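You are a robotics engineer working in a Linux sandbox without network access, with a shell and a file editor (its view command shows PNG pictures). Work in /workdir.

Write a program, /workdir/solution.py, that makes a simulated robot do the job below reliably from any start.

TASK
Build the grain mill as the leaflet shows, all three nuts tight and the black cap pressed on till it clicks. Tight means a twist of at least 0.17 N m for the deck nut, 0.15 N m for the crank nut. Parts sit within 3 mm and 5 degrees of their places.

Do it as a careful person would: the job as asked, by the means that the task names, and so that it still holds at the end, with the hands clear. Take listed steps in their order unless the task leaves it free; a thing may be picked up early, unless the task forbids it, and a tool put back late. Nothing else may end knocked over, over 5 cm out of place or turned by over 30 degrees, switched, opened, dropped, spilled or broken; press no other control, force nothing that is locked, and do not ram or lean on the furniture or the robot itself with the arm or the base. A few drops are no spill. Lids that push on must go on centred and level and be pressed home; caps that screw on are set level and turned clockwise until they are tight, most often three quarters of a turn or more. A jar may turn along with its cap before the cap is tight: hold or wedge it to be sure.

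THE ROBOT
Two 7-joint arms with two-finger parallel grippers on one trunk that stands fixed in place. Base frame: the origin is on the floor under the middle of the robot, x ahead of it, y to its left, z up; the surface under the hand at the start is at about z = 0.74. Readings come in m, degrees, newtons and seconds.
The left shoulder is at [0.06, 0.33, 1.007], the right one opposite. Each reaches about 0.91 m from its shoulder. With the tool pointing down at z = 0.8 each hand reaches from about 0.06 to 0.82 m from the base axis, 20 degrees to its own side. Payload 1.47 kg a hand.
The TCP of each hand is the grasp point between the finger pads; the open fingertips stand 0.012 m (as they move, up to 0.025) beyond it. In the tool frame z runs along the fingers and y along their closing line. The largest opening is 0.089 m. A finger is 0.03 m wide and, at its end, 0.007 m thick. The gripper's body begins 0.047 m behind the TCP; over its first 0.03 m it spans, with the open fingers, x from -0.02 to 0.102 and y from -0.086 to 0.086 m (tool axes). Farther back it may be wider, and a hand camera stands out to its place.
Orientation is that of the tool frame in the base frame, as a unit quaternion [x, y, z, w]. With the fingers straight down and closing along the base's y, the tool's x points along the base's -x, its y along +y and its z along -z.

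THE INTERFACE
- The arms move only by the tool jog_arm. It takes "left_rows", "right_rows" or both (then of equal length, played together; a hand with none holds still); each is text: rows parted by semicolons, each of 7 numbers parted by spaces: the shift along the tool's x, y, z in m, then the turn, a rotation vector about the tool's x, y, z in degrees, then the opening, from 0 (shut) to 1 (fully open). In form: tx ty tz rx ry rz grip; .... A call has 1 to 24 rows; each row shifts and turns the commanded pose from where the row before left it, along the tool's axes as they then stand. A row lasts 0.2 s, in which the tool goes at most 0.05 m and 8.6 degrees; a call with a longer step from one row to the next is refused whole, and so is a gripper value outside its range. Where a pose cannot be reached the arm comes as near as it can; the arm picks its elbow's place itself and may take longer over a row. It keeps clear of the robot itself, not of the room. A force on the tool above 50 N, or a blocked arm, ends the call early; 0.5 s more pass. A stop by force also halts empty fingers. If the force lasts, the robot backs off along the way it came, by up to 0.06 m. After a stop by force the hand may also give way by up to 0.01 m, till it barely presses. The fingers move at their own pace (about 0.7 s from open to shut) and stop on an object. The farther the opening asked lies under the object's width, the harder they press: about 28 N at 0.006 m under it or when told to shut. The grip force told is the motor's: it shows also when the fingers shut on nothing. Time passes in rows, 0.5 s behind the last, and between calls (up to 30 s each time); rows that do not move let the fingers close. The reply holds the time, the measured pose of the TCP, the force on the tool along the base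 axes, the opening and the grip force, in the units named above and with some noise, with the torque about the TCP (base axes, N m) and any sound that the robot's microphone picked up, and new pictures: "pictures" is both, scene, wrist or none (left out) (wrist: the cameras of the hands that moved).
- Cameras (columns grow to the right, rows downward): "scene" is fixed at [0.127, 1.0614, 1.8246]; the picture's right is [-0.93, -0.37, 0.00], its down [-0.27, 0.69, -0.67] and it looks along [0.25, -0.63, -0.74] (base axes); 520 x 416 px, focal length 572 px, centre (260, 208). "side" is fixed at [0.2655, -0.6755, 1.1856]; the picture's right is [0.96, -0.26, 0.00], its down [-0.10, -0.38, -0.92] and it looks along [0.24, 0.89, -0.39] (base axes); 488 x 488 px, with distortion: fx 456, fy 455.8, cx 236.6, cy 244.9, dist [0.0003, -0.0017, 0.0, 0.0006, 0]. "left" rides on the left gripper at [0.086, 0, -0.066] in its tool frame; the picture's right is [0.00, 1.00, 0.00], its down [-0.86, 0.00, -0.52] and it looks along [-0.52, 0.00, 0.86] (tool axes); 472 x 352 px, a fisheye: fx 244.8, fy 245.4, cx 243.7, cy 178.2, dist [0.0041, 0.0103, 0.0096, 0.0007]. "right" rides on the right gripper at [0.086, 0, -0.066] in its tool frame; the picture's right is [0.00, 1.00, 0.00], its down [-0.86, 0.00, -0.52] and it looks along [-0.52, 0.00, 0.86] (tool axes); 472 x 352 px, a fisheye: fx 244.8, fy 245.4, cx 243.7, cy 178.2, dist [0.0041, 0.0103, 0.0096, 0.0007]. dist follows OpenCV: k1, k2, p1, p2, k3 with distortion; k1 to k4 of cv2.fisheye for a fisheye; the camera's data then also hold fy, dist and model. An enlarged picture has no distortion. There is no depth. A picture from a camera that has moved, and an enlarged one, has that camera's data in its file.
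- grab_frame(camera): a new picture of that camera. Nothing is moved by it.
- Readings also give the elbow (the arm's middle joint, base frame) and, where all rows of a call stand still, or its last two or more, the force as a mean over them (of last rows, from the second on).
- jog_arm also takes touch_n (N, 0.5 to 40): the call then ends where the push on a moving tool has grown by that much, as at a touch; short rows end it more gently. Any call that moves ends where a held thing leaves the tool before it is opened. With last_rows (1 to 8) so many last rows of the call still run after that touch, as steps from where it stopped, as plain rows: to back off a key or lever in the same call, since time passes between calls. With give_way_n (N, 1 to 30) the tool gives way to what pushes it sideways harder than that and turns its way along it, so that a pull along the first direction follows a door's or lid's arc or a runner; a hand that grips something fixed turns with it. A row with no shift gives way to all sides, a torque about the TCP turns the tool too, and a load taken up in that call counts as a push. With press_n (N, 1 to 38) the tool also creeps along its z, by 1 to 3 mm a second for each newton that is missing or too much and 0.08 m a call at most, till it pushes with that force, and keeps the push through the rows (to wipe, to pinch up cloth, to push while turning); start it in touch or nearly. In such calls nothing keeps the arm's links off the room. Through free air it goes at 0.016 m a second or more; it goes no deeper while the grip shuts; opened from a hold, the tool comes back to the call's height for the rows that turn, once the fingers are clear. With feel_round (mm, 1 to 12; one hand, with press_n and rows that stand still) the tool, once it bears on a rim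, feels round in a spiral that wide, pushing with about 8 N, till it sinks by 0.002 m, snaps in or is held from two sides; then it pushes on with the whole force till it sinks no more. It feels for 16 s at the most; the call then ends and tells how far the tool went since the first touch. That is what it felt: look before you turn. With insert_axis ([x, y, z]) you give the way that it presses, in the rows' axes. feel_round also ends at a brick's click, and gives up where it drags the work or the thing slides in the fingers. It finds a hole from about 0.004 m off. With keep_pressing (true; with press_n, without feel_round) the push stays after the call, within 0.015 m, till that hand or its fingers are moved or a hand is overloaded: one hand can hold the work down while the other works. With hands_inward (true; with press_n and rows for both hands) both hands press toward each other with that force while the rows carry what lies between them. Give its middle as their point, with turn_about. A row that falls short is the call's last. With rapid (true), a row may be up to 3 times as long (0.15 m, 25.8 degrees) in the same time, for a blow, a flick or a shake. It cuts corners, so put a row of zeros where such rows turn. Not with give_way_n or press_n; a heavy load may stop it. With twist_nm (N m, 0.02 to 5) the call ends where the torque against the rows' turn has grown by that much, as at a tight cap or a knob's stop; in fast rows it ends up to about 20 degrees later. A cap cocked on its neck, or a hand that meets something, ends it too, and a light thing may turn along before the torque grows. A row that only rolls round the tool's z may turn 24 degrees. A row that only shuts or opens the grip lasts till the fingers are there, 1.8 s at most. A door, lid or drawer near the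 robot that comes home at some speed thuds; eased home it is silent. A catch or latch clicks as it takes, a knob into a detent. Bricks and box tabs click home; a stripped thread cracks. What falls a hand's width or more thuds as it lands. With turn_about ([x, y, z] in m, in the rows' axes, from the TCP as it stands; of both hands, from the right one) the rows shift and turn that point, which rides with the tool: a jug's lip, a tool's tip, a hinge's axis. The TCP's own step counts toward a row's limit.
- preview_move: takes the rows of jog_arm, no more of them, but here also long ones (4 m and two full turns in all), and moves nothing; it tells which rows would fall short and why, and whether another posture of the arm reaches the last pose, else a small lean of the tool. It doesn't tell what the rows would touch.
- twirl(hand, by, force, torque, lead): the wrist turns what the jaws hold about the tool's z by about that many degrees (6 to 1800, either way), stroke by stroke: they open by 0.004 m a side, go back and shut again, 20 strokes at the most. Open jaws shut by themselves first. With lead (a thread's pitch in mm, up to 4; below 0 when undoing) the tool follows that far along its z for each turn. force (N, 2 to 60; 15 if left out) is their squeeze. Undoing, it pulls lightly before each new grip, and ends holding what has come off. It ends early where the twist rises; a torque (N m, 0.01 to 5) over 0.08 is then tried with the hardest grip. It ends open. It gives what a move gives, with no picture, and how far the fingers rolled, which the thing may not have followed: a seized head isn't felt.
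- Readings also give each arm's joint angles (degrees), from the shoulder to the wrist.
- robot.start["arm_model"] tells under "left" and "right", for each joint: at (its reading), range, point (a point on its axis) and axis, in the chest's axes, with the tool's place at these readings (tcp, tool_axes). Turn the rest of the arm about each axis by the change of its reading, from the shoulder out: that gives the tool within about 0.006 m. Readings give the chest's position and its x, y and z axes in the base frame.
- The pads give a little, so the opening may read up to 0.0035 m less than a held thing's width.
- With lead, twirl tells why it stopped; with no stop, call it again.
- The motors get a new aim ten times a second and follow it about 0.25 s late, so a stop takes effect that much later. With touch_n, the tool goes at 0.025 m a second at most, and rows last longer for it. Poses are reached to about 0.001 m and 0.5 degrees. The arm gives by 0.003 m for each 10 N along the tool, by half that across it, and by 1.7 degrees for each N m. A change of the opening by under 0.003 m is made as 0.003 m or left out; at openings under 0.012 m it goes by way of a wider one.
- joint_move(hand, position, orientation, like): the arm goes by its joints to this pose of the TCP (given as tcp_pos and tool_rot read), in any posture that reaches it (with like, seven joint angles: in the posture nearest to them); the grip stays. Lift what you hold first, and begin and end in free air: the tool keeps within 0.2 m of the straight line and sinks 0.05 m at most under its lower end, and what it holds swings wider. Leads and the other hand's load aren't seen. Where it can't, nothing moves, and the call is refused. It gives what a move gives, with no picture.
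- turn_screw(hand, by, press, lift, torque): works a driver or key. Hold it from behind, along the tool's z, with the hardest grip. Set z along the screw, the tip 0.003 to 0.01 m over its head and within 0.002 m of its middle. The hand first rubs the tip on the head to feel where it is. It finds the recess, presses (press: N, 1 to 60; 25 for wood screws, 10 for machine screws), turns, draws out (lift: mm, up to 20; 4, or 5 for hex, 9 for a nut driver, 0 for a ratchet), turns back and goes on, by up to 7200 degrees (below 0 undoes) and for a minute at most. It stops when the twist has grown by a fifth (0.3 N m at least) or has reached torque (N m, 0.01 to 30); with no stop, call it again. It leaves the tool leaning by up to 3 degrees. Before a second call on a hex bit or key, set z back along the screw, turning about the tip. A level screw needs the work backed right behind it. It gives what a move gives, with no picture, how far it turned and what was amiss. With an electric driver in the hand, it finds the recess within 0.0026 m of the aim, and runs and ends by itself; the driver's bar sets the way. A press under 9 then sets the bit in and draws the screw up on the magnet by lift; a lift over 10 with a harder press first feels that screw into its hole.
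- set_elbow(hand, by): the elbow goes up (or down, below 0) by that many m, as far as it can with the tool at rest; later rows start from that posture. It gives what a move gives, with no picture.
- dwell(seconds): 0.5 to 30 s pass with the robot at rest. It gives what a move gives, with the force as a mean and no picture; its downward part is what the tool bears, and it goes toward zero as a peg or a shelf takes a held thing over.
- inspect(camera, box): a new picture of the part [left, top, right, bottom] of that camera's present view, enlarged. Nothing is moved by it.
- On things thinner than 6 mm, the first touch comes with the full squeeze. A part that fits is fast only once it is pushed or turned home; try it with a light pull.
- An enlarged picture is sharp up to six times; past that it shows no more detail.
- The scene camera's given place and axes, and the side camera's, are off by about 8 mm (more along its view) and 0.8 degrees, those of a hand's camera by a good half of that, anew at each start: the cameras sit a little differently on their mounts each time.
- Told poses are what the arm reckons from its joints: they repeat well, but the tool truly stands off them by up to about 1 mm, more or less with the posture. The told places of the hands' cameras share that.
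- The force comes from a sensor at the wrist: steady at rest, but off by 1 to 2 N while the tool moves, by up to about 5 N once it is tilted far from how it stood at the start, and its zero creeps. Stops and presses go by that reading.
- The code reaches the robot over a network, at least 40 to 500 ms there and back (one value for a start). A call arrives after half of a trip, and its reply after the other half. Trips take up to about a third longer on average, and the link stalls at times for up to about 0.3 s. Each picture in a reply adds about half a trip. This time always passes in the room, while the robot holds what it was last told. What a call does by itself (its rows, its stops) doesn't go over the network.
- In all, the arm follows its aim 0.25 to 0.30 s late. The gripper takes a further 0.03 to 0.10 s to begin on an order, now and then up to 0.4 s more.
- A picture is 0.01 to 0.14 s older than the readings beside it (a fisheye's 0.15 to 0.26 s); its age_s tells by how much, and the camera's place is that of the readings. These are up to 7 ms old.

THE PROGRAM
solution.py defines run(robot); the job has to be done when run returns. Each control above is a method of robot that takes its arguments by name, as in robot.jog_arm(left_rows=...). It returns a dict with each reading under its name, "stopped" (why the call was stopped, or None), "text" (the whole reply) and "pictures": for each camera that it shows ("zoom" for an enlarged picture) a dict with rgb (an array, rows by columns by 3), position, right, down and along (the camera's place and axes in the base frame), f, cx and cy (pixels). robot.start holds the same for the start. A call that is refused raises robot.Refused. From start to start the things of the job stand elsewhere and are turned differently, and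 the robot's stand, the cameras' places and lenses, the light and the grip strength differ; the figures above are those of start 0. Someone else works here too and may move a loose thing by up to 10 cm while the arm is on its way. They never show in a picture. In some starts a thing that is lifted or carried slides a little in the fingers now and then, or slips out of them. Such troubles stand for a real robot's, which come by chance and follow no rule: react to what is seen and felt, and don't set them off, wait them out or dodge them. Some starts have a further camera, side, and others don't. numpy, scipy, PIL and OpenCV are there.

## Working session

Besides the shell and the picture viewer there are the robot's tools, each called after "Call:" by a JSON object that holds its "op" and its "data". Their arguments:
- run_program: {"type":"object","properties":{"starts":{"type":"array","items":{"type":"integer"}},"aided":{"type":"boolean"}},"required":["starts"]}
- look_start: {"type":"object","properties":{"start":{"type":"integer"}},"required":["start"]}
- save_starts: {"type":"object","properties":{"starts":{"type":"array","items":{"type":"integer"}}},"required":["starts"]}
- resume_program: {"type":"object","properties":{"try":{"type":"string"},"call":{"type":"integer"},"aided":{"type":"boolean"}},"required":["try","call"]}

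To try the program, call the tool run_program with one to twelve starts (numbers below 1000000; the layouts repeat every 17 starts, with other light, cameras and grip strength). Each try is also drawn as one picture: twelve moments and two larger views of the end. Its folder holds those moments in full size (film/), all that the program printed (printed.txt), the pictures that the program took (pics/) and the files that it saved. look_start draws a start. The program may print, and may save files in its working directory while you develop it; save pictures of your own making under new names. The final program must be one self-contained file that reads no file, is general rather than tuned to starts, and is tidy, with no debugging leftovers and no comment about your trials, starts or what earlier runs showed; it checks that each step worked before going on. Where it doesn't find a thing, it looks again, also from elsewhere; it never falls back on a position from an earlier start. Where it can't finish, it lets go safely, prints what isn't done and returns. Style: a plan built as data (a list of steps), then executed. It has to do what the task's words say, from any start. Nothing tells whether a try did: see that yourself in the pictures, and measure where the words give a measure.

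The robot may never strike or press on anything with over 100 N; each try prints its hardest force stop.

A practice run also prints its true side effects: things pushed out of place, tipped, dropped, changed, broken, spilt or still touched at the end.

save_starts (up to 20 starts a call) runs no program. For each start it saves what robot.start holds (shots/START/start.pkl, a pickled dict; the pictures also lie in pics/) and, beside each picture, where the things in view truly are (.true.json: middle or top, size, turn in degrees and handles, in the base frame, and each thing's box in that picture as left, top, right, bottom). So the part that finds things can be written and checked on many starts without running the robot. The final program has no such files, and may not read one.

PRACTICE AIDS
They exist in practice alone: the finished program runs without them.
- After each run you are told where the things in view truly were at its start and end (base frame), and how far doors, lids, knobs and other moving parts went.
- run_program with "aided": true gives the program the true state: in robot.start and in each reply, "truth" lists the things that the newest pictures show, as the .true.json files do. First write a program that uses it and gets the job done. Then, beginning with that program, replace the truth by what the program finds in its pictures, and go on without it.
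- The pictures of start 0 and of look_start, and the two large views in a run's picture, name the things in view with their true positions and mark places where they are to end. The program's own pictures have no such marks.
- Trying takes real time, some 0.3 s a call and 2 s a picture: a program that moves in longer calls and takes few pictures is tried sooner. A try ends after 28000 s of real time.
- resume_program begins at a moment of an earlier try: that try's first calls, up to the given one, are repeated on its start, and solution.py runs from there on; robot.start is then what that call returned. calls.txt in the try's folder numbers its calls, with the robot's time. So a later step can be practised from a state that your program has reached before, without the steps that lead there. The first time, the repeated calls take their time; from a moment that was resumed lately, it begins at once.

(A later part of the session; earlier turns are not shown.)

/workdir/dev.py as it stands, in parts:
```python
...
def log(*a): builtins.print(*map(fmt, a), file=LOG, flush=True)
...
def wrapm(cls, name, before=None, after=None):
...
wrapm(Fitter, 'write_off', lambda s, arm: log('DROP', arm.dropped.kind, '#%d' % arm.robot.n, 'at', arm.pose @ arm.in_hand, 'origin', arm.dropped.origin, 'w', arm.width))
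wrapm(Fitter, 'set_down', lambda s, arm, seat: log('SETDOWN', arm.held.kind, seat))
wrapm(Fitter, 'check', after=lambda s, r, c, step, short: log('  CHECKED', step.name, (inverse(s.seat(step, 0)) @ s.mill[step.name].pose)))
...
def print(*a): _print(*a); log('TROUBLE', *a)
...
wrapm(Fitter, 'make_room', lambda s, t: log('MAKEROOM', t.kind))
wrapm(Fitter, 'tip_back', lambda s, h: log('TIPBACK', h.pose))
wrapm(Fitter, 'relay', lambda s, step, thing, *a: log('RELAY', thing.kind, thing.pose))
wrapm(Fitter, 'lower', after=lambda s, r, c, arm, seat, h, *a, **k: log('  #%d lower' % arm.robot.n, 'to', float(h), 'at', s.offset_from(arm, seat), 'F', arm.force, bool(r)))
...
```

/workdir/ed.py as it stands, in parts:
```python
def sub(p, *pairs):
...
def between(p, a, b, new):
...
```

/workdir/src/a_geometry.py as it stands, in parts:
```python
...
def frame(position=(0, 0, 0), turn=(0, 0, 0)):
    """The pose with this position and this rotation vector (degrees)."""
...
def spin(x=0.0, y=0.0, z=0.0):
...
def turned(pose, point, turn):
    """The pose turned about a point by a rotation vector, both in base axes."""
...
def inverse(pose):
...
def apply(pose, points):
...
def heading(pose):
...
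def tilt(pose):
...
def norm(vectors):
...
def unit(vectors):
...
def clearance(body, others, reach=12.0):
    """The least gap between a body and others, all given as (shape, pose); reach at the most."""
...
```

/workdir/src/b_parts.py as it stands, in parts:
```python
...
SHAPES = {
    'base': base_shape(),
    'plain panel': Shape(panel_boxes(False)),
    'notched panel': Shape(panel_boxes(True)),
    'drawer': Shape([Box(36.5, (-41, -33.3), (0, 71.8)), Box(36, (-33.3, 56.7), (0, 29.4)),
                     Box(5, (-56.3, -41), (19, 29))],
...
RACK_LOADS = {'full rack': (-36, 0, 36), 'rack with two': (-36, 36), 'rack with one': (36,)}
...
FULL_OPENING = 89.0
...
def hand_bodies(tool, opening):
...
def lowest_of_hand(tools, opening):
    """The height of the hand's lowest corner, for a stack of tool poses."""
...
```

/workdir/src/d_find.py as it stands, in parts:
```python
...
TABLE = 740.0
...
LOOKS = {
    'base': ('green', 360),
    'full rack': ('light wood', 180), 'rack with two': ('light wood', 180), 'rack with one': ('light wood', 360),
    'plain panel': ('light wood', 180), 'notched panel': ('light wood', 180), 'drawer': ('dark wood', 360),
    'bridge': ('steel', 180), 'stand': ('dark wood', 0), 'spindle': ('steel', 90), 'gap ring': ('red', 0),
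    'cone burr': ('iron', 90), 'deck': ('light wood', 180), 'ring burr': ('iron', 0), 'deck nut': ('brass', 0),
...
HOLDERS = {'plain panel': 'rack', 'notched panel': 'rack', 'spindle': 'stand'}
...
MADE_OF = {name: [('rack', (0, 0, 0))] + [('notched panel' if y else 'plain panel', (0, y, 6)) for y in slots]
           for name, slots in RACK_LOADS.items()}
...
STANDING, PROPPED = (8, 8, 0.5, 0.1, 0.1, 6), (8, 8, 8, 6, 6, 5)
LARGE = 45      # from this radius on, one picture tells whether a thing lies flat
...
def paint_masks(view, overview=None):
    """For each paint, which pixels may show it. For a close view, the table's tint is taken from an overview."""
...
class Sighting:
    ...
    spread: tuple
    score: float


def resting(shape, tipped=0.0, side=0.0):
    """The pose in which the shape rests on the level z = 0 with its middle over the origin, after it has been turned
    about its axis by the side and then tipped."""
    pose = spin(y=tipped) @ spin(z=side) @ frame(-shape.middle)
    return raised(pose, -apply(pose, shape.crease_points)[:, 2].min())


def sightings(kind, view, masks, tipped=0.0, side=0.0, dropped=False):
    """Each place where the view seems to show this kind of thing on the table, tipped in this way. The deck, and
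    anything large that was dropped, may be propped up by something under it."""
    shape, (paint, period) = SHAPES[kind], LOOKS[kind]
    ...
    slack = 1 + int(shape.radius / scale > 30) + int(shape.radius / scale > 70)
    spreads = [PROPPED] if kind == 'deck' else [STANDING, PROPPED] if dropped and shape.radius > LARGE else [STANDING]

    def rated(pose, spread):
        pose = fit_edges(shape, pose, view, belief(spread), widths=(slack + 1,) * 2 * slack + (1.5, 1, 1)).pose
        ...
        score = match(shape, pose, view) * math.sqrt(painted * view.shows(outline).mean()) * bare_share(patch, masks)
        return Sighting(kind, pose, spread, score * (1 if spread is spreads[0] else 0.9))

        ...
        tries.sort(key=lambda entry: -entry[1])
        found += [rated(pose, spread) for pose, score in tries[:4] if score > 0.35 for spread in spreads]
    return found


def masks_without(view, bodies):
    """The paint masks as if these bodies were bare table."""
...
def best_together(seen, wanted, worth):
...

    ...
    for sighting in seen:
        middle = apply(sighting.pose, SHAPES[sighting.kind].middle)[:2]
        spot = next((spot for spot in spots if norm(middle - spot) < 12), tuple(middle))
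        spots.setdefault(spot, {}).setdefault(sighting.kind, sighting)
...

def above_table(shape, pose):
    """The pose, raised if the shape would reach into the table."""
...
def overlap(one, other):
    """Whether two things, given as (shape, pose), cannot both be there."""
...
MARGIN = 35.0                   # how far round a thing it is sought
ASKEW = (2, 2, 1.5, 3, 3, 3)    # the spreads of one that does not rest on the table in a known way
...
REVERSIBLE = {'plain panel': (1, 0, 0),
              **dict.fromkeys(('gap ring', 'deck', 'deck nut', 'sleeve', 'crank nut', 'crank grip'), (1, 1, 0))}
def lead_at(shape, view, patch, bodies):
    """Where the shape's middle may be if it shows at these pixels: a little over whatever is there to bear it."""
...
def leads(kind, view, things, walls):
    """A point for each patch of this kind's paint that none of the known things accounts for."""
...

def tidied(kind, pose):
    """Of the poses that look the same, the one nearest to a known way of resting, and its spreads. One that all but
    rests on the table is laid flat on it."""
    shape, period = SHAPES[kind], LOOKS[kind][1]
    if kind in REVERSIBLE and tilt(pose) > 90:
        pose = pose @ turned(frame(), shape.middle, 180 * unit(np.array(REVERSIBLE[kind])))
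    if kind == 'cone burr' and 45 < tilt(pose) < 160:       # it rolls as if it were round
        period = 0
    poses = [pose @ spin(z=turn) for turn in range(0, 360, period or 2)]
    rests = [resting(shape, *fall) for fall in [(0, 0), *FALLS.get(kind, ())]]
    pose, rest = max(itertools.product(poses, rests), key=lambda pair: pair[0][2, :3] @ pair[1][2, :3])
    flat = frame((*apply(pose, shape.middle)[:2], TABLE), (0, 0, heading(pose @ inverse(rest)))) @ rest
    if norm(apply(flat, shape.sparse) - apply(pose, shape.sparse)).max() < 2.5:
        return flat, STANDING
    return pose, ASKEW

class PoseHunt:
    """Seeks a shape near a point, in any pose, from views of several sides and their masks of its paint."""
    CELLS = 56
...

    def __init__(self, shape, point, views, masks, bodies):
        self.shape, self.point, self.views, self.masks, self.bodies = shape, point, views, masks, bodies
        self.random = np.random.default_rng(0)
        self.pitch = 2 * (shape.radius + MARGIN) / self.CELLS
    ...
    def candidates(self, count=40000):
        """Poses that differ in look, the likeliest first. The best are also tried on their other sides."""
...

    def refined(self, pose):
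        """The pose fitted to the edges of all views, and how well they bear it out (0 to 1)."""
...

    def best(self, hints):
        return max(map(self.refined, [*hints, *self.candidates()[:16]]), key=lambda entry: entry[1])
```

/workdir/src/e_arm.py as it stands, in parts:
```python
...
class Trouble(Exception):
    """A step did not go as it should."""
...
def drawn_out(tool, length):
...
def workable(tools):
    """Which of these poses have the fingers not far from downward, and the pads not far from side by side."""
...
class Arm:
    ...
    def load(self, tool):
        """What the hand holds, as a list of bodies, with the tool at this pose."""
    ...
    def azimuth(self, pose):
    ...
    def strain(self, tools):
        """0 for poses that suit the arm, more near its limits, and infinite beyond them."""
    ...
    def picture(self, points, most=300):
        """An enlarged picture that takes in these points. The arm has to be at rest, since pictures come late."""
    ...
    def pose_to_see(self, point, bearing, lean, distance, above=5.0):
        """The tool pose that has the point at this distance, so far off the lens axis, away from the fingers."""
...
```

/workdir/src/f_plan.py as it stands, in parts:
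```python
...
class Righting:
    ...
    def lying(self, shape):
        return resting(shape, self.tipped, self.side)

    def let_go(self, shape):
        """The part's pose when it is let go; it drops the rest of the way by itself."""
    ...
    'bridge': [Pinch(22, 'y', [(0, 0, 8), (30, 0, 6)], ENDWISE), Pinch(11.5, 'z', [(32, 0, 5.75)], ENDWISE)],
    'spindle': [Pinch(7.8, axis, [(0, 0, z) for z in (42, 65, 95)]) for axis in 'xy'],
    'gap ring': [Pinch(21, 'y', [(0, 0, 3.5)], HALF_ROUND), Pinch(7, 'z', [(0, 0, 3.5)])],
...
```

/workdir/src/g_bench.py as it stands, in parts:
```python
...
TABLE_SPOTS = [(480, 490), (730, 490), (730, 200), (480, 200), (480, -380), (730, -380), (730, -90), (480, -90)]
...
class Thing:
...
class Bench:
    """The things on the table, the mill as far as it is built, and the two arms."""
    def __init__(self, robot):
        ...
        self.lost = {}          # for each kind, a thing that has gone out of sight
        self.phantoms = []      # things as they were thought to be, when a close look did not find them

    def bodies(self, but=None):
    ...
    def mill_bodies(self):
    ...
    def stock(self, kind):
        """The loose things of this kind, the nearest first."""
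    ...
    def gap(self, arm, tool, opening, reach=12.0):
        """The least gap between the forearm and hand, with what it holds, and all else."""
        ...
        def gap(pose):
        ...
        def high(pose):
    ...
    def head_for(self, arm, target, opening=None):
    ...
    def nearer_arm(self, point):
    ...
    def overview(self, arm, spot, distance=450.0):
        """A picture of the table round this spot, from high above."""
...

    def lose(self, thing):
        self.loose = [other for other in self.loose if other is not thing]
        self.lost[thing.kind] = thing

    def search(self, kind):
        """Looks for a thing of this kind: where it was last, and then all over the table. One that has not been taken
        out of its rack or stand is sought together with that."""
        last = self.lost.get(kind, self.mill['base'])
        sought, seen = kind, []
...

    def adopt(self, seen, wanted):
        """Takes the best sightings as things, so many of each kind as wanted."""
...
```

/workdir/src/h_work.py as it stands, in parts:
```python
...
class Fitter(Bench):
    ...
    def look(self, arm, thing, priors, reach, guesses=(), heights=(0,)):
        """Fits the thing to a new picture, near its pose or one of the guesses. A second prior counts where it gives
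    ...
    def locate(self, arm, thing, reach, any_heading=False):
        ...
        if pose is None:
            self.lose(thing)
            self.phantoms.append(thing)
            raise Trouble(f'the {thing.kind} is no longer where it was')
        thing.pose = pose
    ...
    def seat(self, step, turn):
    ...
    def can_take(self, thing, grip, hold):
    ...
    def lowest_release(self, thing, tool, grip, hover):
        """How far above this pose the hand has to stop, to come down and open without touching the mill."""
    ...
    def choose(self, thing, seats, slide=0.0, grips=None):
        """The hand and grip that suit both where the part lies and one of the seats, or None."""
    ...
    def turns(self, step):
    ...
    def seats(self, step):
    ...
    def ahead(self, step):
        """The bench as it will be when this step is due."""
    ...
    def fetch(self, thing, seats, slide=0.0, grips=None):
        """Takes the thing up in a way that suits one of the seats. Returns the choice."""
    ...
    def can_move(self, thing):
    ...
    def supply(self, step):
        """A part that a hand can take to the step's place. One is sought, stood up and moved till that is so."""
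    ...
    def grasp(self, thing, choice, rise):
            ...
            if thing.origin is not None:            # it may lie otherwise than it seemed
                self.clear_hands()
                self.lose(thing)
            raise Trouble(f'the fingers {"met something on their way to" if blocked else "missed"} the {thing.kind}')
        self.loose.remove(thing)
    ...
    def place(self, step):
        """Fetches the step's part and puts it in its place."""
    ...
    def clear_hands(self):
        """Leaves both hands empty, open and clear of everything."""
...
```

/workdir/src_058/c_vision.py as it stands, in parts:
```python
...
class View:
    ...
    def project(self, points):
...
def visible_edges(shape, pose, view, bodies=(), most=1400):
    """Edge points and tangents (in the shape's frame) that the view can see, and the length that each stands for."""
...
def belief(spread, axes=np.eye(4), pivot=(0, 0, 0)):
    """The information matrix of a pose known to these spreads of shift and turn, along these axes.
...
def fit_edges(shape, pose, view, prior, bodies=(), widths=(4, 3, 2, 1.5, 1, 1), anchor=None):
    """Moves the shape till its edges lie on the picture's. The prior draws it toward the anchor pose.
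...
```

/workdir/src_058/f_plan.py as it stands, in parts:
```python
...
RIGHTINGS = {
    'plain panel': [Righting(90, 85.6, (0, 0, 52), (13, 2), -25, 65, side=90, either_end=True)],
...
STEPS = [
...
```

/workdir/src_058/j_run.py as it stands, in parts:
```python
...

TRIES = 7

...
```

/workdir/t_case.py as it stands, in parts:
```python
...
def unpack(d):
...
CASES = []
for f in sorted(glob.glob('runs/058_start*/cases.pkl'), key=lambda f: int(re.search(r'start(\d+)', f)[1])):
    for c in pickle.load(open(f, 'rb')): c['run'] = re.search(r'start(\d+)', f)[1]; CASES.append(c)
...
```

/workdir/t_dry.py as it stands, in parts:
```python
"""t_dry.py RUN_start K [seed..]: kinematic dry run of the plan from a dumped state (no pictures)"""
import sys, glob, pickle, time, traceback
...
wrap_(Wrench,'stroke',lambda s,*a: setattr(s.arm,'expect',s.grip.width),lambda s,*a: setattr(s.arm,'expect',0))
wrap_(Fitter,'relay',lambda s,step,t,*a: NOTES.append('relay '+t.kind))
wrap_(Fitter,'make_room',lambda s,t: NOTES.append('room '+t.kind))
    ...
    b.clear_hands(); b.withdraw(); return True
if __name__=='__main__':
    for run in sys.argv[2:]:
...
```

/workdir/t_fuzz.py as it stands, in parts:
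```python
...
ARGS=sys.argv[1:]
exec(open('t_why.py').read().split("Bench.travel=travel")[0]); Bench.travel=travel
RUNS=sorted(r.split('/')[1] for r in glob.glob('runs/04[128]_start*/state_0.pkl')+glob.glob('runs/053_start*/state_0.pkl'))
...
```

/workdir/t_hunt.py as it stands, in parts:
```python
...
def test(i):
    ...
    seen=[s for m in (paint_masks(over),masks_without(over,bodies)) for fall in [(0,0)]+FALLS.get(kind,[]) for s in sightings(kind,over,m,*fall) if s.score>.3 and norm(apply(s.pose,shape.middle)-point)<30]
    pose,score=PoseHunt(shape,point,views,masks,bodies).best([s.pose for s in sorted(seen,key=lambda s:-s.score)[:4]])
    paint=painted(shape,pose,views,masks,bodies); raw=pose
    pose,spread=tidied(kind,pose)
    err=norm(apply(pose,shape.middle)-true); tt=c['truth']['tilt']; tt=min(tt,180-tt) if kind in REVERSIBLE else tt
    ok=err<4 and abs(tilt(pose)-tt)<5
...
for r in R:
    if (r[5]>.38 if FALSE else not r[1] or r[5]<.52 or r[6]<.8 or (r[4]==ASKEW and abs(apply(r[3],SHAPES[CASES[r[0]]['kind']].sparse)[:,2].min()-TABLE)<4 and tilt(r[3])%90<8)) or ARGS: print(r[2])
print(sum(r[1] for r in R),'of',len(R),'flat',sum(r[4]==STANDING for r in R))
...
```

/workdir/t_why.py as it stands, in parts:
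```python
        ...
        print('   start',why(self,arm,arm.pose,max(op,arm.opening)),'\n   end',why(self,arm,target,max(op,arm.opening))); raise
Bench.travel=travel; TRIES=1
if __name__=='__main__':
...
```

```bash
cd /workdir && python - <<'E'
from ed import sub, between
G='src/g_bench.py'
between(G,'    def lose(self','    def adopt(','''    # Seeking what has gone out of sight

    def lose(self, thing):
        self.loose = [other for other in self.loose if other is not thing]
        self.lost[thing.kind] = thing

    def search(self, kind):
        """Looks for a thing of this kind: where it was last, and then all over the table. One that has not been taken
        out of its rack or stand is sought together with that."""
        last = self.lost.get(kind, self.mill['base'])
        sought, seen, examined = kind, [], []
        if kind in HOLDERS and last.origin is None:
            sought = HOLDERS[kind]
            self.loose = [thing for thing in self.loose if HOLDERS.get(thing.kind, thing.kind) != sought]
        if sought == 'rack':
            sought = list(RACK_LOADS)[sum(part.kind in HOLDERS for part in self.mill.values())]
        for spot in [last.middle[:2]] + sorted(TABLE_SPOTS, key=lambda spot: norm(spot - last.middle[:2])):
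            view = self.overview(self.nearer_arm(spot), spot)
            upright = self.sighted(sought, view, [(0, 0)])
            if sought in MADE_OF or (last.origin is None and any(map(self.sure, upright))):
                seen += upright
            else:
                seen += self.follow_leads(kind, view, last.middle, examined)
            if any(map(self.sure, seen)):
                break
        known = self.stock(kind)
        if sought in MADE_OF:
            self.adopt(seen, {sought: 1})
        elif seen:
            best = max(seen, key=self.worth)
            holds = [inverse(best.pose) @ last.pose @ hold for hold in last.bad_holds]
            self.loose.append(Thing(kind, best.pose, best.spread, last.origin, holds))
        if self.stock(kind) == known:
            raise Trouble(f'the {kind} is nowhere to be seen')
        self.lost.pop(kind, None)

    def sighted(self, kind, view, ways):
        """The credible sightings of this kind of thing resting on the table in one of these ways, the best first."""
        seen = [sighting for masks in (paint_masks(view), masks_without(view, self.bodies())) for way in ways
                for sighting in sightings(kind, view, masks, *way) if self.worth(sighting) > 0]
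        return sorted(filter(self.has_room, seen), key=self.worth, reverse=True)

    def follow_leads(self, kind, view, near, examined):
        """Examines the places of an overview where the thing may lie, the nearest first, till it is found for sure.
        Returns the sightings."""
        shape, seen = SHAPES[kind], []
        hints = self.sighted(kind, view, [(0, 0), *FALLS.get(kind, ())])
        points = leads(kind, view, [*self.loose, *self.mill.values()], self.walls)
        points = [hint.middle for hint in hints[:1] if self.sure(hint)] \\
            + sorted(points + [hint.middle for hint in hints[:2]], key=lambda point: norm((point - near)[:2]))[:4]
        if not examined:
            points.append(lead_at(shape, view, view.project([(*near[:2], TABLE + 20)]), self.bodies()))
        for point in itertools.islice(points, 7):
            if all(norm(point - other) > 20 for other in examined) and not any(map(self.sure, seen)):
                examined.append(point)
                sighting = self.examine(kind, point, view, [hint.pose for hint in hints if norm(hint.middle - point) < 30])
                seen += [sighting] * (sighting.score > 0.33)
                points += [sighting.middle] * (sighting.score > 0.2)       # it may lie at the edge of those views
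        return seen

    def examine(self, kind, point, overview, hints):
        """Views the point from three sides. Returns the best sighting there of this kind of thing, however it lies."""
        arm, shape, views = self.nearer_arm(point), SHAPES[kind], []
        for turn in (-110, 0, 110):
            options = []
            for off, lean, distance in itertools.product(range(-30, 31, 15), range(-20, 41, 10), (290, 350)):
                tool = arm.pose_to_see(point, arm.azimuth(frame(point)) + turn + off, lean, distance, 3)
                options.append((arm.strain(tool) + abs(off) / 40 + abs(lean) / 15 + distance / 100, tool))
            tool = next((tool for cost, tool in sorted(options, key=lambda option: option[0])
                         if np.isfinite(cost) and self.gap(arm, tool, FULL_OPENING, 29) > 28), None)
            if tool is not None:
                self.head_for(arm, tool, FULL_OPENING)
                views.append(arm.picture(point + (shape.radius + MARGIN) * np.vstack([np.eye(3), -np.eye(3)])))
        views = views or [overview]
        masks = [paint_masks(view, overview)[LOOKS[kind][0]] for view in views]
        pose, score = PoseHunt(shape, point, views, masks, self.bodies()).best(hints[:4])
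        return Sighting(kind, *tidied(kind, pose), score)

    def has_room(self, sighting):
        return not any(overlap((SHAPES[sighting.kind], sighting.pose), other) for other in self.bodies())

    def worth(self, sighting):
        """Above 0 for a sighting that is worth a closer look. It counts for less far from the base, and where it has
        come to nothing before."""
        away = norm(sighting.pose[:2, 3] - self.mill['base'].pose[:2, 3])
        doubts = sum(thing.kind == sighting.kind and norm(thing.middle - sighting.middle) < 4
                     and abs(tilt(thing.pose) - tilt(sighting.pose)) < 20 for thing in self.phantoms)
        return sighting.score * 0.8 ** doubts * math.exp(-(max(away - 400, 0) / 250) ** 2) - 0.3

    def sure(self, sighting):
        return self.worth(sighting) > 0.16

''')
sub(G,'# things as they were thought to be, when a close look did not find them','# things as they were thought to be, when the eye or the fingers did not find them')
H='src/h_work.py'
sub(H,'''                self.clear_hands()
                self.lose(thing)
''','''                self.clear_hands()
                self.doubt(thing)
''','''            self.lose(thing)
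            self.phantoms.append(thing)
''','''            self.doubt(thing)
''')
sub(G,'''        self.lost[thing.kind] = thing
''','''        self.lost[thing.kind] = thing

    def doubt(self, thing):
        self.lose(thing)
        self.phantoms.append(thing)
''')
D='src/d_find.py'
sub(D,'''    score: float


def resting''','''    score: float

    @property
    def middle(self):
        return apply(self.pose, SHAPES[self.kind].middle)


def resting''',
'''def sightings(kind, view, masks, tipped=0.0, side=0.0, dropped=False):
    """Each place where the view seems to show this kind of thing on the table, tipped in this way. The deck, and
    anything large that was dropped, may be propped up by something under it."""''','''def sightings(kind, view, masks, tipped=0.0, side=0.0):
    """Each place where the view seems to show this kind of thing on the table, tipped in this way."""''',
'''    spreads = [PROPPED] if kind == 'deck' else [STANDING, PROPPED] if dropped and shape.radius > LARGE else [STANDING]

    def rated(pose, spread):''','''    spread = PROPPED if kind == 'deck' else STANDING

    def rated(pose):''',
'''score * (1 if spread is spreads[0] else 0.9))''','''score)''',
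'''[rated(pose, spread) for pose, score in tries[:4] if score > 0.35 for spread in spreads]''','''[rated(pose) for pose, score in tries[:4] if score > 0.35]''',
'''        middle = apply(sighting.pose, SHAPES[sighting.kind].middle)[:2]
''','''        middle = sighting.middle[:2]
''',
'''    def best(self, hints):
        return max(map(self.refined, [*hints, *self.candidates()[:16]]), key=lambda entry: entry[1])''',
'''    def credit(self, pose):
        """How far the paint bears the pose out (0 to 1); not at all where it lies in something that is known."""
        points = apply(pose, self.points + self.shape.middle)
        if any(np.mean(shape.distance(apply(inverse(other), points)) < 1) > 0.5 for shape, other in self.bodies):
            return 0.0
        cells = np.clip((points - self.corner) / self.pitch, 0, self.CELLS - 1).astype(int)
        return min(np.maximum(self.paint[tuple(cells.T)], 0).mean() / 0.3, 1)

    def best(self, hints):
        """The likeliest pose, found or hinted at, and its score."""
        fits = map(self.refined, [*hints, *self.candidates()[:16]])
        return max(((pose, support * self.credit(pose)) for pose, support in fits), key=lambda entry: entry[1])''')
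sub('src/j_run.py','TRIES = 7','TRIES = 10')
E
grep -n "LARGE\|PROPPED" src/*.py; awk 'length>120{print FILENAME": "FNR}' src/*.py
python - <<'E'
import sys; sys.argv=['x']
exec(open('/workdir/t_leads.py').read())
H=pickle.load(open('hunt.pkl','rb')); out=[]
for i,c in enumerate(CASES):
    views=[unpack(v[0]) for v in c['views']]; over=unpack(c['over']); kind=c['kind']; raw=H[i][-1]; shape=SHAPES[kind]
    h=PoseHunt(shape,apply(raw,shape.middle),views,[paint_masks(v,over)[LOOKS[kind][0]] for v in views],bodies_of(c))
    points=apply(raw,h.points+shape.middle); cells=np.clip((points-h.corner)/h.pitch,0,55).astype(int)
    out.append((round(float(np.maximum(h.paint[tuple(cells.T)],0).mean()),2),round(float(max(np.mean(s.distance(apply(inverse(o),points))<1) for s,o in h.bodies)),2),i,kind))
print(sorted(out)[:8]); print(sorted(out,key=lambda e:-e[1])[:8])
E
```

```text
src/d_find.py:44:STANDING, PROPPED = (8, 8, 0.5, 0.1, 0.1, 6), (8, 8, 8, 6, 6, 5)
src/d_find.py:45:LARGE = 45      # from this radius on, one picture tells whether a thing lies flat
src/d_find.py:130:    spread = PROPPED if kind == 'deck' else STANDING
src/h_work.py:67:        spreads = [thing.spread, PROPPED] if thing.origin is not None and thing.shape.radius > LARGE else [thing.spread]
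src/g_bench.py: 289
[(0.53, 0.05, 48, np.str_('spindle')), (0.69, 0.0, 39, np.str_('bridge')), (0.74, 0.0, 19, np.str_('deck nut')), (0.74, 0.0, 46, np.str_('bridge')), (0.77, 0.0, 7, np.str_('spindle')), (0.78, 0.0, 37, np.str_('drawer')), (0.83, 0.0, 20, np.str_('sleeve')), (0.85, 0.12, 45, np.str_('spindle'))]
[(1.0, 0.88, 15, np.str_('deck nut')), (0.87, 0.38, 10, np.str_('cone burr')), (0.95, 0.38, 53, np.str_('cone burr')), (1.0, 0.32, 57, np.str_('gap ring')), (0.97, 0.24, 9, np.str_('crank')), (0.96, 0.24, 23, np.str_('crank')), (0.97, 0.23, 21, np.str_('crank grip')), (1.0, 0.23, 31, np.str_('gap ring'))]
```

```bash
cd /workdir && python - <<'E'
from ed import sub, between
sub('src/d_find.py','< 1) > 0.5 for shape','< 1) > 0.65 for shape','.mean() / 0.3, 1)','.mean() / 0.5, 1)')
sub('src/g_bench.py','''                sighting = self.examine(kind, point, view, [hint.pose for hint in hints if norm(hint.middle - point) < 30])
''','''                sighting = self.examine(kind, point, view, hints)
''','''        pose, score = PoseHunt(shape, point, views, masks, self.bodies()).best(hints[:4])
''','''        guesses = [hint.pose for hint in hints if norm(hint.middle - point) < 30]
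        pose, score = PoseHunt(shape, point, views, masks, self.bodies()).best(guesses[:4])
''')
sub('t_dry.py',"lambda s,step,t,*a: NOTES.append('relay '+t.kind))","None,lambda s,r,t,*a: r and NOTES.append('relay '+t.kind))")
sub('dev.py',"wrapm(Fitter, 'relay', lambda s, step, thing, *a: log('RELAY', thing.kind, thing.pose))",
"""wrapm(Fitter, 'relay', lambda s, thing, *a: log('RELAY', thing.kind, thing.pose), lambda s, r, *a: r or log('RELAY no'))
wrapm(Fitter, 'lay_out', lambda s, thing: log('LAYOUT', thing.kind, thing.pose, 'cpu %.0f' % time.process_time()), lambda s, r, *a: log('LAYOUT', r, 'cpu %.0f' % time.process_time()))
_best = PoseHunt.best
def _hunt(self, hints):
    pose, score = _best(self, hints); ims = []
    for v in self.views:
        im = np.clip(255 * (v.rgb[:, :, ::-1] / 255.) ** 0.7, 0, 255).astype(np.uint8).copy()
        for p in v.project(apply(pose, visible_edges(self.shape, pose, v, self.bodies, 400)[0])): cv2.circle(im, tuple(np.round(p).astype(int)), 1, (0, 255, 255), -1)
        ims.append(cv2.resize(im[::-1, ::-1], (400, 400)))
    HUNT[0] = np.hstack(ims); return pose, score
PoseHunt.best = _hunt; HUNT = [None]
def _examined(s, r, c, kind, point, *a):
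    n = s.arms[0].robot.n; log('EXAMINED #%d' % n, kind, point, '->', r.middle, 'tilt %.0f' % tilt(r.pose), r.score, 'askew' * (r.spread == ASKEW)); cv2.imwrite('o%04d_examine.jpg' % n, HUNT[0])
wrapm(Bench, 'examine', after=_examined)""",
"wrapm(Fitter, 'tip_back', lambda s, h: log('TIPBACK', h.pose))","wrapm(Fitter, 'tip_back', after=lambda s, r, c, h: r and log('TIPBACK', h.pose))")
E
cat t_why.py | cut -c1-200; ls runs/058_start0/*.pkl
cat > t_out.py <<'E'
import sys; ARGS=sys.argv[1:]
exec(open('t_why.py').read().split("Bench.travel=travel")[0]); Bench.travel=travel
import re
CASES=[]
for f in sorted(glob.glob('runs/058_start*/cases.pkl'), key=lambda f: int(re.search(r'start(\d+)', f)[1])):
    for c in pickle.load(open(f,'rb')): CASES.append((f.split('/')[1],str(c['kind']),[(str(k),p) for k,p in c['bodies']]))
H=pickle.load(open('hunt.pkl','rb'))
wrap_(Fitter,'set_down',lambda s,arm,seat: NOTES.append('down %s tilt %.0f lean %.0f'%(arm.held.kind,tilt(seat),180-tilt(seat@inverse(arm.in_hand)))))
wrap_(Fitter,'grasp',lambda s,t,c,*a: NOTES.append('%s w%.0f lean %.0f y%.2f'%(type(c.grip).__name__,c.grip.width,180-tilt(t.pose@c.hold),abs((t.pose@c.hold)[2,1]))))
wrap_(Fitter,'tip_back',None,lambda s,r,t: r and NOTES.append('tipped'))
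def search(self,kind):
    t=self.lost.pop(kind); t.pose=frame((*t.middle[:2],TABLE))@resting(t.shape,*(FALLS[kind][0] if kind=='spindle' else (0,0))); t.spread=STANDING; self.loose.append(t); NOTES.append('SEARCH')
Bench.search=search
def one(i):
    run,kind,bodies=CASES[i]; b=bench_at(run,-1); NOTES.clear(); t0=time.time()
    b.loose=[Thing(k,p) for k,p in bodies if k!='base' and not k.startswith('gone') and k!=kind]
    t=Thing(kind,*tidied(kind,H[i][-1]),origin=np.eye(4)); b.loose.append(t); t0_=tilt(t.pose); z=t.middle[2]; ask=t.askew
    step=next(s for s in STEPS if s.kind==kind)
    if clearance(t.body,b.mill_bodies(),40)<40 and kind!='plain panel':
        later=b.ahead(step)
        if not any(overlap(t.body,p.body) for n,p in later.mill.items() if n!='base'): b=later; NOTES.append('(mill)')
        else: b.seats=later.seats; b.turns=later.turns
    else: b=b.ahead(step)
    try:
        t=b.supply(replace(step,turns=b.turns(step))); b.fetch(t,b.seats(step),step.slide); ok=True
    except Trouble as e: ok=False; NOTES.append(str(e))
    return '%d %s t%.0f z%.0f %s %s %.0fs: %s'%(i,kind,t0_,z,'askew'*ask,'' if ok else 'FAIL',time.time()-t0,'; '.join(NOTES)), ok and len([n for n in NOTES if n!='(mill)'])==1
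if __name__=='__main__':
    import multiprocessing as mp
    with mp.get_context('fork').Pool(2) as p:
        for line,plain in p.imap(one,[int(a) for a in ARGS] or range(len(CASES))):
            if not plain or ARGS: print(line,flush=True)
E
export OMP_NUM_THREADS=1 OPENBLAS_NUM_THREADS=1; time timeout 550 python t_out.py 2>&1 | cut -c1-260
```

```text
import sys
exec(open('t_dry.py').read().split("if __name__")[0])
def why(b,arm,tool,opening):
    names={id(t.shape):t.kind for t in (*b.loose,*b.mill.values())}
    bodies=dict(zip(('fingers','body'),hand_bodies(tool,opening)))
    if arm.held: bodies['held']=(arm.held.shape,tool@arm.in_hand)
    o=b.other(arm); out=[('forearm',round(float(b.forearm_gap(arm,tool)),1))]
    for n,body in bodies.items():
        for ob in b.obstacles()+hand_bodies(o.pose,o.opening)+[TABLE_BODY]:
            c=clearance(body,[ob])
            if c<4: out.append((n,names.get(id(ob[0]),'wall/hand/table'),round(float(c),1)))
    return out
_t=Bench.travel
def travel(self,arm,target,opening=None):
    try: _t(self,arm,target,opening)
    except Trouble as e:
        op=arm.opening if opening is None else opening
        print(e,[f.name for f in traceback.extract_stack()[-4:-1]],arm.side,'from',arm.pose[:3,3].round(),'to',target[:3,3].round(),'lean %.0f bear %.0f'%(180-tilt(target),bearing_of(target)),'open',a
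        print('   start',why(self,arm,arm.pose,max(op,arm.opening)),'\n   end',why(self,arm,target,max(op,arm.opening))); raise
Bench.travel=travel; TRIES=1
if __name__=='__main__':
  for a in sys.argv[1:]:
    run,k=a.split(':'); dry(bench_at(run,int(k)),int(k))
runs/058_start0/cases.pkl
runs/058_start0/looks.pkl
runs/058_start0/state_-1.pkl
runs/058_start0/views.pkl
1 crank t97 z758 askew  2s: Pinch w8 lean 19 y0.12; down crank tilt 96 lean 6; Righting w7 lean 30 y0.00; down crank tilt 6 lean 60; relay crank; Grip w12 lean 0 y0.00
2 gap ring t90 z750   37s: Righting w21 lean 0 y0.00; down gap ring tilt 30 lean 60; relay gap ring; Grip w21 lean 40 y0.00
4 cone burr t180 z750   2s: Righting w34 lean 25 y0.00; down cone burr tilt 95 lean 60; relay cone burr; SEARCH; Grip w26 lean 0 y0.00
5 spindle t93 z764 askew FAIL 0s: room spindle; no hand can get at the spindle
7 spindle t94 z745 askew  1s: Pinch w8 lean 58 y0.31; down spindle tilt 93 lean 57; Grip w8 lean 20 y0.00
10 cone burr t0 z768 askew  1s: Pinch w30 lean 0 y0.01; down cone burr tilt 0 lean 0; Grip w26 lean 0 y0.00
16 crank t92 z750 askew  1s: (mill); Righting w7 lean 26 y0.03; down crank tilt 6 lean 60; relay crank; Grip w12 lean 0 y0.00
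19 deck nut t89 z747 askew  2s: Righting w22 lean 1 y0.01; down deck nut tilt 30 lean 60; relay deck nut; Grip w22 lean 0 y0.00
20 sleeve t0 z783 askew  7s: (mill); Pinch w18 lean 15 y0.00; down sleeve tilt 0 lean 15; Grip w18 lean 0 y0.00
26 drawer t90 z776   1s: (mill); Grip w8 lean 40 y0.00; down drawer tilt 0 lean 50; relay drawer; Grip w8 lean 0 y0.00
27 bridge t178 z768 askew  3s: Pinch w22 lean 13 y0.01; down bridge tilt 90 lean 75; SEARCH; Grip w22 lean 0 y0.00
32 drawer t90 z776   5s: (mill); Grip w8 lean 20 y0.00; down drawer tilt 90 lean 20; relay drawer; Righting w8 lean 30 y0.00; down drawer tilt 0 lean 60; relay drawer; Grip w8 lean 0 y0.00
33 hopper t20 z767 askew  2s: (mill); Pinch w7 lean 11 y0.05; down hopper tilt 0 lean 30; Grip w27 lean 0 y0.00
37 drawer t91 z783 askew  1s: Righting w8 lean 32 y0.13; down drawer tilt 0 lean 60; relay drawer; Grip w8 lean 0 y0.00
38 plain panel t47 z770 askew  2s: Grip w86 lean 7 y0.03; down plain panel tilt 0 lean 40; Grip w8 lean 40 y0.00
39 bridge t47 z762 askew FAIL 228s: (mill); room bridge; Grip w58 lean 0 y0.00; down ring burr tilt 0 lean 0; relay ring burr; Pinch w12 lean 49 y0.68; down bridge tilt 90 lean 15; room bridge; Grip w21 lean 0 y0.00; down gap ring tilt 0 lean 0; relay gap ring
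41 sleeve t90 z766 askew  2s: Pinch w18 lean 75 y0.01; down sleeve tilt 0 lean 15; Grip w18 lean 10 y0.00
45 spindle t91 z744 askew FAIL 0s: (mill); room spindle; no hand can get at the spindle
46 bridge t90 z751  FAIL 227s: room bridge; Grip w18 lean 0 y0.00; down sleeve tilt 0 lean 0; relay sleeve; room bridge; Grip w22 lean 0 y0.00; down deck nut tilt 0 lean 0; relay deck nut; room bridge; Grip w58 lean 0 y0.00; down ring burr tilt 0 lean 0; relay
47 hopper t49 z837 askew  1s: Grip w27 lean 33 y0.52; down hopper tilt 0 lean 30; Grip w27 lean 0 y0.00
49 drawer t90 z776   4s: Grip w8 lean 0 y0.00; down drawer tilt 90 lean 0; relay drawer; Grip w8 lean 50 y0.00; down drawer tilt 0 lean 40; relay drawer; Grip w8 lean 0 y0.00
59 plain panel t90 z744   1s: Righting w86 lean 25 y0.00; down plain panel tilt 0 lean 65; relay plain panel; Grip w8 lean 10 y0.00
real	4m45.247s
user	9m21.397s
sys	0m0.212s
```

```bash
cd /workdir && cat > t_out2.py <<'E'
import sys; __name__='x'
exec(open('t_out.py').read())
for i in map(int,ARGS):
    run,kind,bodies=CASES[i]; b=bench_at(run,-1)
    b.loose=[Thing(k,p) for k,p in bodies if k!='base' and not k.startswith('gone') and k!=kind]
    t=Thing(kind,*tidied(kind,H[i][-1]),origin=np.eye(4)); b.loose.append(t)
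    print(i,kind,t.middle.round(),'down',t.pose[2,:3].round(2),'rel base',apply(inverse(b.mill['base'].pose),apply(t.pose,[(0,0,0),(0,0,t.shape.high[2])])).round().tolist(),'can_move',b.can_move(t), 'way',bool(t.righting))
    print([(o.kind,round(float(g),1)) for o in (*b.loose,*b.mill.values()) if o is not t and (g:=clearance(t.body,[o.body],30))<30])
    for g in t.grips+PINCHES[kind]:
        hs=g.holds[workable(t.pose@g.holds)]; ok=[h for h in hs if b.can_take(t,g,h)]
        print(' ',type(g).__name__,g.width,len(hs),len(ok),sum(min(a.strain(t.pose@h) for a in b.arms)<9 for h in ok), why(b,b.arms[0],above_table(*t.body)@hs[0],g.width+12) if len(hs) else '')
    if kind=='bridge':
        way=t.righting or RIGHTINGS[kind][0]; place=frame((460,0,TABLE))
        print('from bare', [bool(b.choose(Thing(kind,place@spin(z=k)@way.lying(t.shape)),[place@spin(z=j)@way.let_go(t.shape) for j in EIGHTFOLD],0)) for k in EIGHTFOLD])
        h=way.holds[0]; print(lowest_of_hand(place@way.let_go(t.shape)@h,22), lowest_of_hand(place@way.lying(t.shape)@h,22))
E
python t_out2.py 5 45 39 46
```

```text
5 spindle [598. 113. 764.] down [-1.    0.08 -0.05] rel base [[-20.0, 1.0, 27.0], [94.0, -41.0, 22.0]] can_move False way True
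[('base', 1.2)]
  Righting 7.8 1 0 0 [('forearm', 30.0), ('fingers', 'base', -4.6)]
  Grip 7.8 12 0 0 [('forearm', 30.0), ('fingers', 'base', -5.1)]
  Pinch 7.8 0 0 0 
  Pinch 7.8 198 0 0 [('forearm', 27.6), ('fingers', 'spindle', 2.1), ('fingers', 'base', -16.2), ('body', 'base', -5.4), ('body', 'wall/hand/table', -24.7)]
45 spindle [680. 162. 744.] down [-0.91  0.42 -0.02] rel base [[-117.0, 9.0, 5.0], [-118.0, 131.0, 3.0]] can_move False way False
[('drawer', -3.4), ('base', 29.6)]
  Pinch 7.8 0 0 0 
  Pinch 7.8 198 0 0 [('forearm', 26.8), ('fingers', 'drawer', -3.5), ('fingers', 'spindle', 0.8), ('fingers', 'base', -15.4), ('fingers', 'wall/hand/table', -19.2), ('body', 'deck nut', -7.6), ('body', 'base', -14.5), ('body', 'wall/hand/table', -24.6)]
39 bridge [616. -97. 762.] down [0.17 0.72 0.68] rel base [[96.0, -51.0, 15.0], [82.0, -45.0, 28.0]] can_move False way False
[('ring burr', 7.2), ('base', 1.5)]
  Pinch 22 264 0 0 [('forearm', -43.7), ('fingers', 'base', -15.8), ('fingers', 'wall/hand/table', -24.9), ('body', 'sleeve', -4.5), ('body', 'base', -14.4), ('body', 'wall/hand/table', -36.1), ('body', 'wall/hand/table', -29.5), ('body', 'wall/hand/table', -24.9)]
  Pinch 11.5 132 0 0 [('forearm', 30.0), ('fingers', 'ring burr', -4.4)]
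from bare [True, True, True, True, True, True, True, True]
755.1222673416194 745.9958233772745
46 bridge [ 518. -133.  751.] down [-0.  1.  0.] rel base [[156.0, -110.0, 11.0], [168.0, -126.0, 11.0]] can_move False way True
[('crank nut', 15.1), ('deck nut', 13.6), ('sleeve', 6.1), ('ring burr', 14.1)]
  Righting 22 1 0 0 [('forearm', 30.0), ('fingers', 'sleeve', -0.1), ('fingers', 'bridge', 2.5)]
  Grip 22 12 0 0 [('forearm', 30.0), ('fingers', 'sleeve', 0.1), ('fingers', 'bridge', -4.1)]
  Pinch 22 0 0 0 
  Pinch 11.5 132 24 24 [('forearm', 30.0), ('fingers', 'sleeve', 0.9)]
from bare [False, False, False, False, False, False, False, False]
755.1222673416194 745.9958233772745
```

```bash
cd /workdir && python - <<'E'
from ed import sub, between
D='src/d_find.py'
between(D,'def tidied(','class PoseHunt','''def tidied(kind, pose):
    """Of the poses that look the same, the one nearest to a known way of resting; and that way, on the table there."""
    shape, period = SHAPES[kind], LOOKS[kind][1]
    if kind in REVERSIBLE and tilt(pose) > 90:
        pose = pose @ turned(frame(), shape.middle, 180 * unit(np.array(REVERSIBLE[kind])))
    if kind == 'cone burr' and 45 < tilt(pose) < 160:       # it rolls as if it were round
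        period = 0
    poses = [pose @ spin(z=turn) for turn in range(0, 360, period or 2)]
    rests = [resting(shape, *fall) for fall in [(0, 0), *FALLS.get(kind, ())]]
    pose, rest = max(itertools.product(poses, rests), key=lambda pair: pair[0][2, :3] @ pair[1][2, :3])
    return pose, frame((*apply(pose, shape.middle)[:2], TABLE), (0, 0, heading(pose @ inverse(rest)))) @ rest


''')
between(D,'    def refined(self','    def credit(','''    def refined(self, pose, spread):
        """The pose fitted to the edges of all views, and how well they bear it out (0 to 1)."""
        for widths in ((5, 4, 3), (2, 1.5, 1)):
            prior = belief(spread)
            for view in self.views:
                fit = fit_edges(self.shape, pose, view, prior, self.bodies, widths)
                pose, prior = fit.pose, prior + fit.information
        fits = [fit_edges(self.shape, pose, view, prior, self.bodies, (1,)) for view in self.views]
        support = np.average([fit.support for fit in fits], weights=[fit.length + 1 for fit in fits])
        return pose, support * self.credit(pose)

''')
between(D,'    def best(self',None,'''    def best(self, hints):
        """The best sighting. One that rests on the table, as the hinted poses do, wins where there is doubt."""
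        fits = sorted((self.refined(pose, (5, 5, 5, 8, 8, 8)) for pose in self.candidates()[:16]), key=lambda fit: -fit[1])
        flat = [self.refined(pose, STANDING) for pose in hints + [tidied(self.kind, pose)[1] for pose, _ in fits[:3]]]
        return max([Sighting(self.kind, tidied(self.kind, fits[0][0])[0], ASKEW, fits[0][1])]
                   + [Sighting(self.kind, pose, STANDING, 1.1 * score) for pose, score in flat],
                   key=lambda sighting: sighting.score)
''')
sub(D,'''    """Seeks a shape near a point, in any pose, from views of several sides and their masks of its paint."""''',
'''    """Seeks a kind of thing near a point, in any pose, from views of several sides and their masks of its paint."""''',
'''    def __init__(self, shape, point, views, masks, bodies):
        self.shape, self.point, self.views, self.masks, self.bodies = shape, point, views, masks, bodies
''','''    def __init__(self, kind, point, views, masks, bodies):
        self.kind, self.point, self.views, self.masks, self.bodies = kind, point, views, masks, bodies
        self.shape = shape = SHAPES[kind]
''')
sub('src/g_bench.py','''        guesses = [hint.pose for hint in hints if norm(hint.middle - point) < 30]
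        pose, score = PoseHunt(shape, point, views, masks, self.bodies()).best(guesses[:4])
        return Sighting(kind, *tidied(kind, pose), score)
''','''        guesses = [hint.pose for hint in hints if norm(hint.middle - point) < 30]
        return PoseHunt(kind, point, views, masks, self.bodies()).best(guesses[:4])
''')
sub('src/f_plan.py','for z in (42, 65, 95)]','for z in (2, 42, 65, 90, 105)]')
sub('dev.py','pose, score = _best(self, hints); ims','r = _best(self, hints); pose = r.pose; ims','return pose, score\n','return r\n')
sub('t_hunt.py','''    pose,score=PoseHunt(shape,point,views,masks,bodies).best([s.pose for s in sorted(seen,key=lambda s:-s.score)[:4]])
    paint=painted(shape,pose,views,masks,bodies); raw=pose
    pose,spread=tidied(kind,pose)
''','''    r=PoseHunt(kind,point,views,masks,bodies).best([s.pose for s in sorted(seen,key=lambda s:-s.score)[:4]]); pose,score,spread=r.pose,r.score,r.spread; paint=1; raw=pose
''',"or r[5]<.52 or r[6]<.8 or (r[4]==ASKEW and","or r[5]<.52 or (r[4]==ASKEW and")
sub('t_out.py','Thing(kind,*tidied(kind,H[i][-1]),origin','Thing(kind,H[i][2],H[i][3],origin')
sub('t_out2.py','Thing(kind,*tidied(kind,H[i][-1]),origin','Thing(kind,H[i][2],H[i][3],origin')
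sub('t_out.py',"def search(self","wrap_(Fitter,'relay',lambda s,t,*a: NOTES.append('(try %s %.0f)'%(t.kind,time.process_time())) if ARGS else None)\ndef search(self")
E
export OMP_NUM_THREADS=1 OPENBLAS_NUM_THREADS=1; time python t_hunt.py
```

```text
1 crank lead 24 err 0.3 tilt 97/97 z 758 score 0.56 paint 1.00 askew hints 4
15 deck nut lead 0 err 1.3 tilt 1/0 z 746 score 0.00 paint 1.00 askew hints 0
16 crank lead 25 err 2.0 tilt 95/91 z 750 score 0.48 paint 1.00 FLAT hints 24
25 spindle lead 22 err 6.5 tilt 92/84 z 752 score 0.50 paint 1.00 FLAT hints 2
27 bridge lead 14 err 0.7 tilt 178/177 z 768 score 0.52 paint 1.00 askew hints 0
37 drawer lead 52 err 20.8 tilt 90/90 z 782 score 0.29 paint 1.00 FLAT hints 0
52 bridge lead 23 err 0.5 tilt 5/5 z 754 score 0.54 paint 1.00 askew hints 10
58 of 60 flat 30
real	4m47.581s
user	9m6.506s
sys	0m15.781s
```

```bash
cd /workdir && export OMP_NUM_THREADS=1 OPENBLAS_NUM_THREADS=1; sed -i 's/STANDING, 1.1 \* score/STANDING, 1.05 * score/' src/d_find.py; python t_hunt.py 19 25 45 7 16 40; time python t_out.py 39 46 5 45 | cut -c1-1200
```

```text
19 deck nut lead 4 err 0.9 tilt 90/90 z 751 score 0.51 paint 1.00 FLAT hints 10
25 spindle lead 22 err 6.5 tilt 92/84 z 752 score 0.48 paint 1.00 FLAT hints 2
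45 spindle lead 20 err 2.6 tilt 92/92 z 747 score 0.51 paint 1.00 FLAT hints 2
7 spindle lead 19 err 1.2 tilt 93/93 z 746 score 0.60 paint 1.00 FLAT hints 8
16 crank lead 25 err 2.0 tilt 95/91 z 750 score 0.46 paint 1.00 FLAT hints 24
40 deck nut lead 3 err 1.2 tilt 0/0 z 746 score 0.68 paint 1.00 FLAT hints 10
5 of 6 flat 6
39 bridge t47 z762 askew FAIL 240s: (mill); (try bridge 0); room bridge; (try ring burr 1); Grip w58 lean 0 y0.00; down ring burr tilt 0 lean 0; relay ring burr; (try bridge 7); Pinch w12 lean 49 y0.68; down bridge tilt 90 lean 15; (try bridge 9); room bridge; (try gap ring 37); Grip w21 lean 0 y0.00; down gap ring tilt 0 lean 0; relay gap ring; (try bridge 65); room bridge; Pinch w12 lean 0 y0.00; down bridge tilt 90 lean 0; (try bridge 97); room bridge; (try deck nut 129); Grip w22 lean 0 y0.00; down deck nut tilt 0 lean 0; relay deck nut; (try bridge 131); room bridge; (try ring burr 166); Grip w58 lean 0 y0.00; down ring burr tilt 0 lean 0; relay ring burr; (try bridge 170); room bridge; Pinch w12 lean 0 y0.00; down bridge tilt 90 lean 0; (try bridge 206); room bridge; (try deck nut 237); Grip w22 lean 0 y0.00; down deck nut tilt 0 lean 0; relay deck nut; the bridge cannot be brought within reach
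46 bridge t90 z751  FAIL 237s: (try bridge 0); room bridge; (try sleeve 0); Grip w18 lean 0 y0.00; down sleeve tilt 0 lean 0; relay sleeve; (try bridge 13); room bridge; (try deck nut 41); Grip w22 lean 0 y0.00; down deck nut tilt 0 lean 0; relay deck nut; (try bridge 42); room bridge; (try ring burr 70); Grip w58 lean 0 y0.00; down ring burr tilt 0 lean 0; relay ring burr; (try bridge 74); room bridge; (try crank nut 103); Grip w25 lean 0 y0.00; down crank nut tilt 0 lean 0; relay crank nut; (try bridge 104); room bridge; Pinch w12 lean 0 y0.00; down bridge tilt 90 lean 0; (try bridge 139); room bridge; Pinch w12 lean 0 y0.00; down bridge tilt 90 lean 0; (try bridge 171); room bridge; Pinch w12 lean 0 y0.00; down bridge tilt 90 lean 0; (try bridge 205); room bridge; Pinch w12 lean 0 y0.00; down bridge tilt 90 lean 0; the bridge cannot be brought within reach
5 spindle t93 z764 askew FAIL 0s: (try spindle 235); room spindle; no hand can get at the spindle
45 spindle t92 z745   2s: (mill); (try spindle 236); Grip w8 lean 10 y0.01; down spindle tilt 93 lean 10; relay spindle; Grip w8 lean 20 y0.00
real	4m0.700s
user	7m56.166s
sys	0m0.194s
```

```bash
cd /workdir && cat > t_out3.py <<'E'
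import sys; __name__='x'
exec(open('t_out.py').read())
run,kind,bodies=CASES[46]; b=bench_at(run,-1); b.loose=[]; step=STEPS[4]; b=b.ahead(step); way=RIGHTINGS[kind][0]; shape=SHAPES[kind]
print(b.mill['base'].middle)
for spot in [(460,0),(460,200),(400,-200)]:
    places=[frame((*spot,TABLE),(0,0,k)) for k in EIGHTFOLD]
    print(spot,[bool(b.choose(Thing(kind,p@resting(shape,0,90)),b.seats(step),step.slide)) for p in places])
    print(spot,[bool(b.choose(Thing(kind,p@way.lying(shape)),[q@way.let_go(shape) for q in places],0)) for p in places])
t=Thing(kind,places[0]@way.lying(shape)); print(t.righting, b.can_take(t,way,way.holds[0]), why(b,b.arms[0],t.pose@way.holds[0],34))
for h in (0,10,25): print([clearance(body,[t.body],3) for body in hand_bodies(drawn_out(t.pose@way.holds[0],h),34)])
print(b.lowest_release(t,places[0]@way.let_go(shape)@way.holds[0],way,0), b.arms[1].strain(places[0]@way.let_go(shape)@way.holds[0]))
E
python t_out3.py
```

```text
[621.10116561  38.35529749 798.5       ]
(460, 0) [True, True, True, True, True, True, True, True]
(460, 0) [False, False, True, True, True, True, True, True]
(460, 200) [True, True, True, True, True, True, True, True]
(460, 200) [True, True, True, True, True, True, True, True]
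(400, -200) [True, True, True, True, True, True, True, True]
(400, -200) [True, True, True, True, True, True, True, True]
Righting(tipped=90, width=22, spot=(0, 0, 17), touch=(-13, 5), take_lean=0, put_lean=60.0, side=90, either_end=False) True [('forearm', 30.0)]
[np.float64(2.5), 3]
[np.float64(2.5), 3]
[3, 3]
0 inf
```

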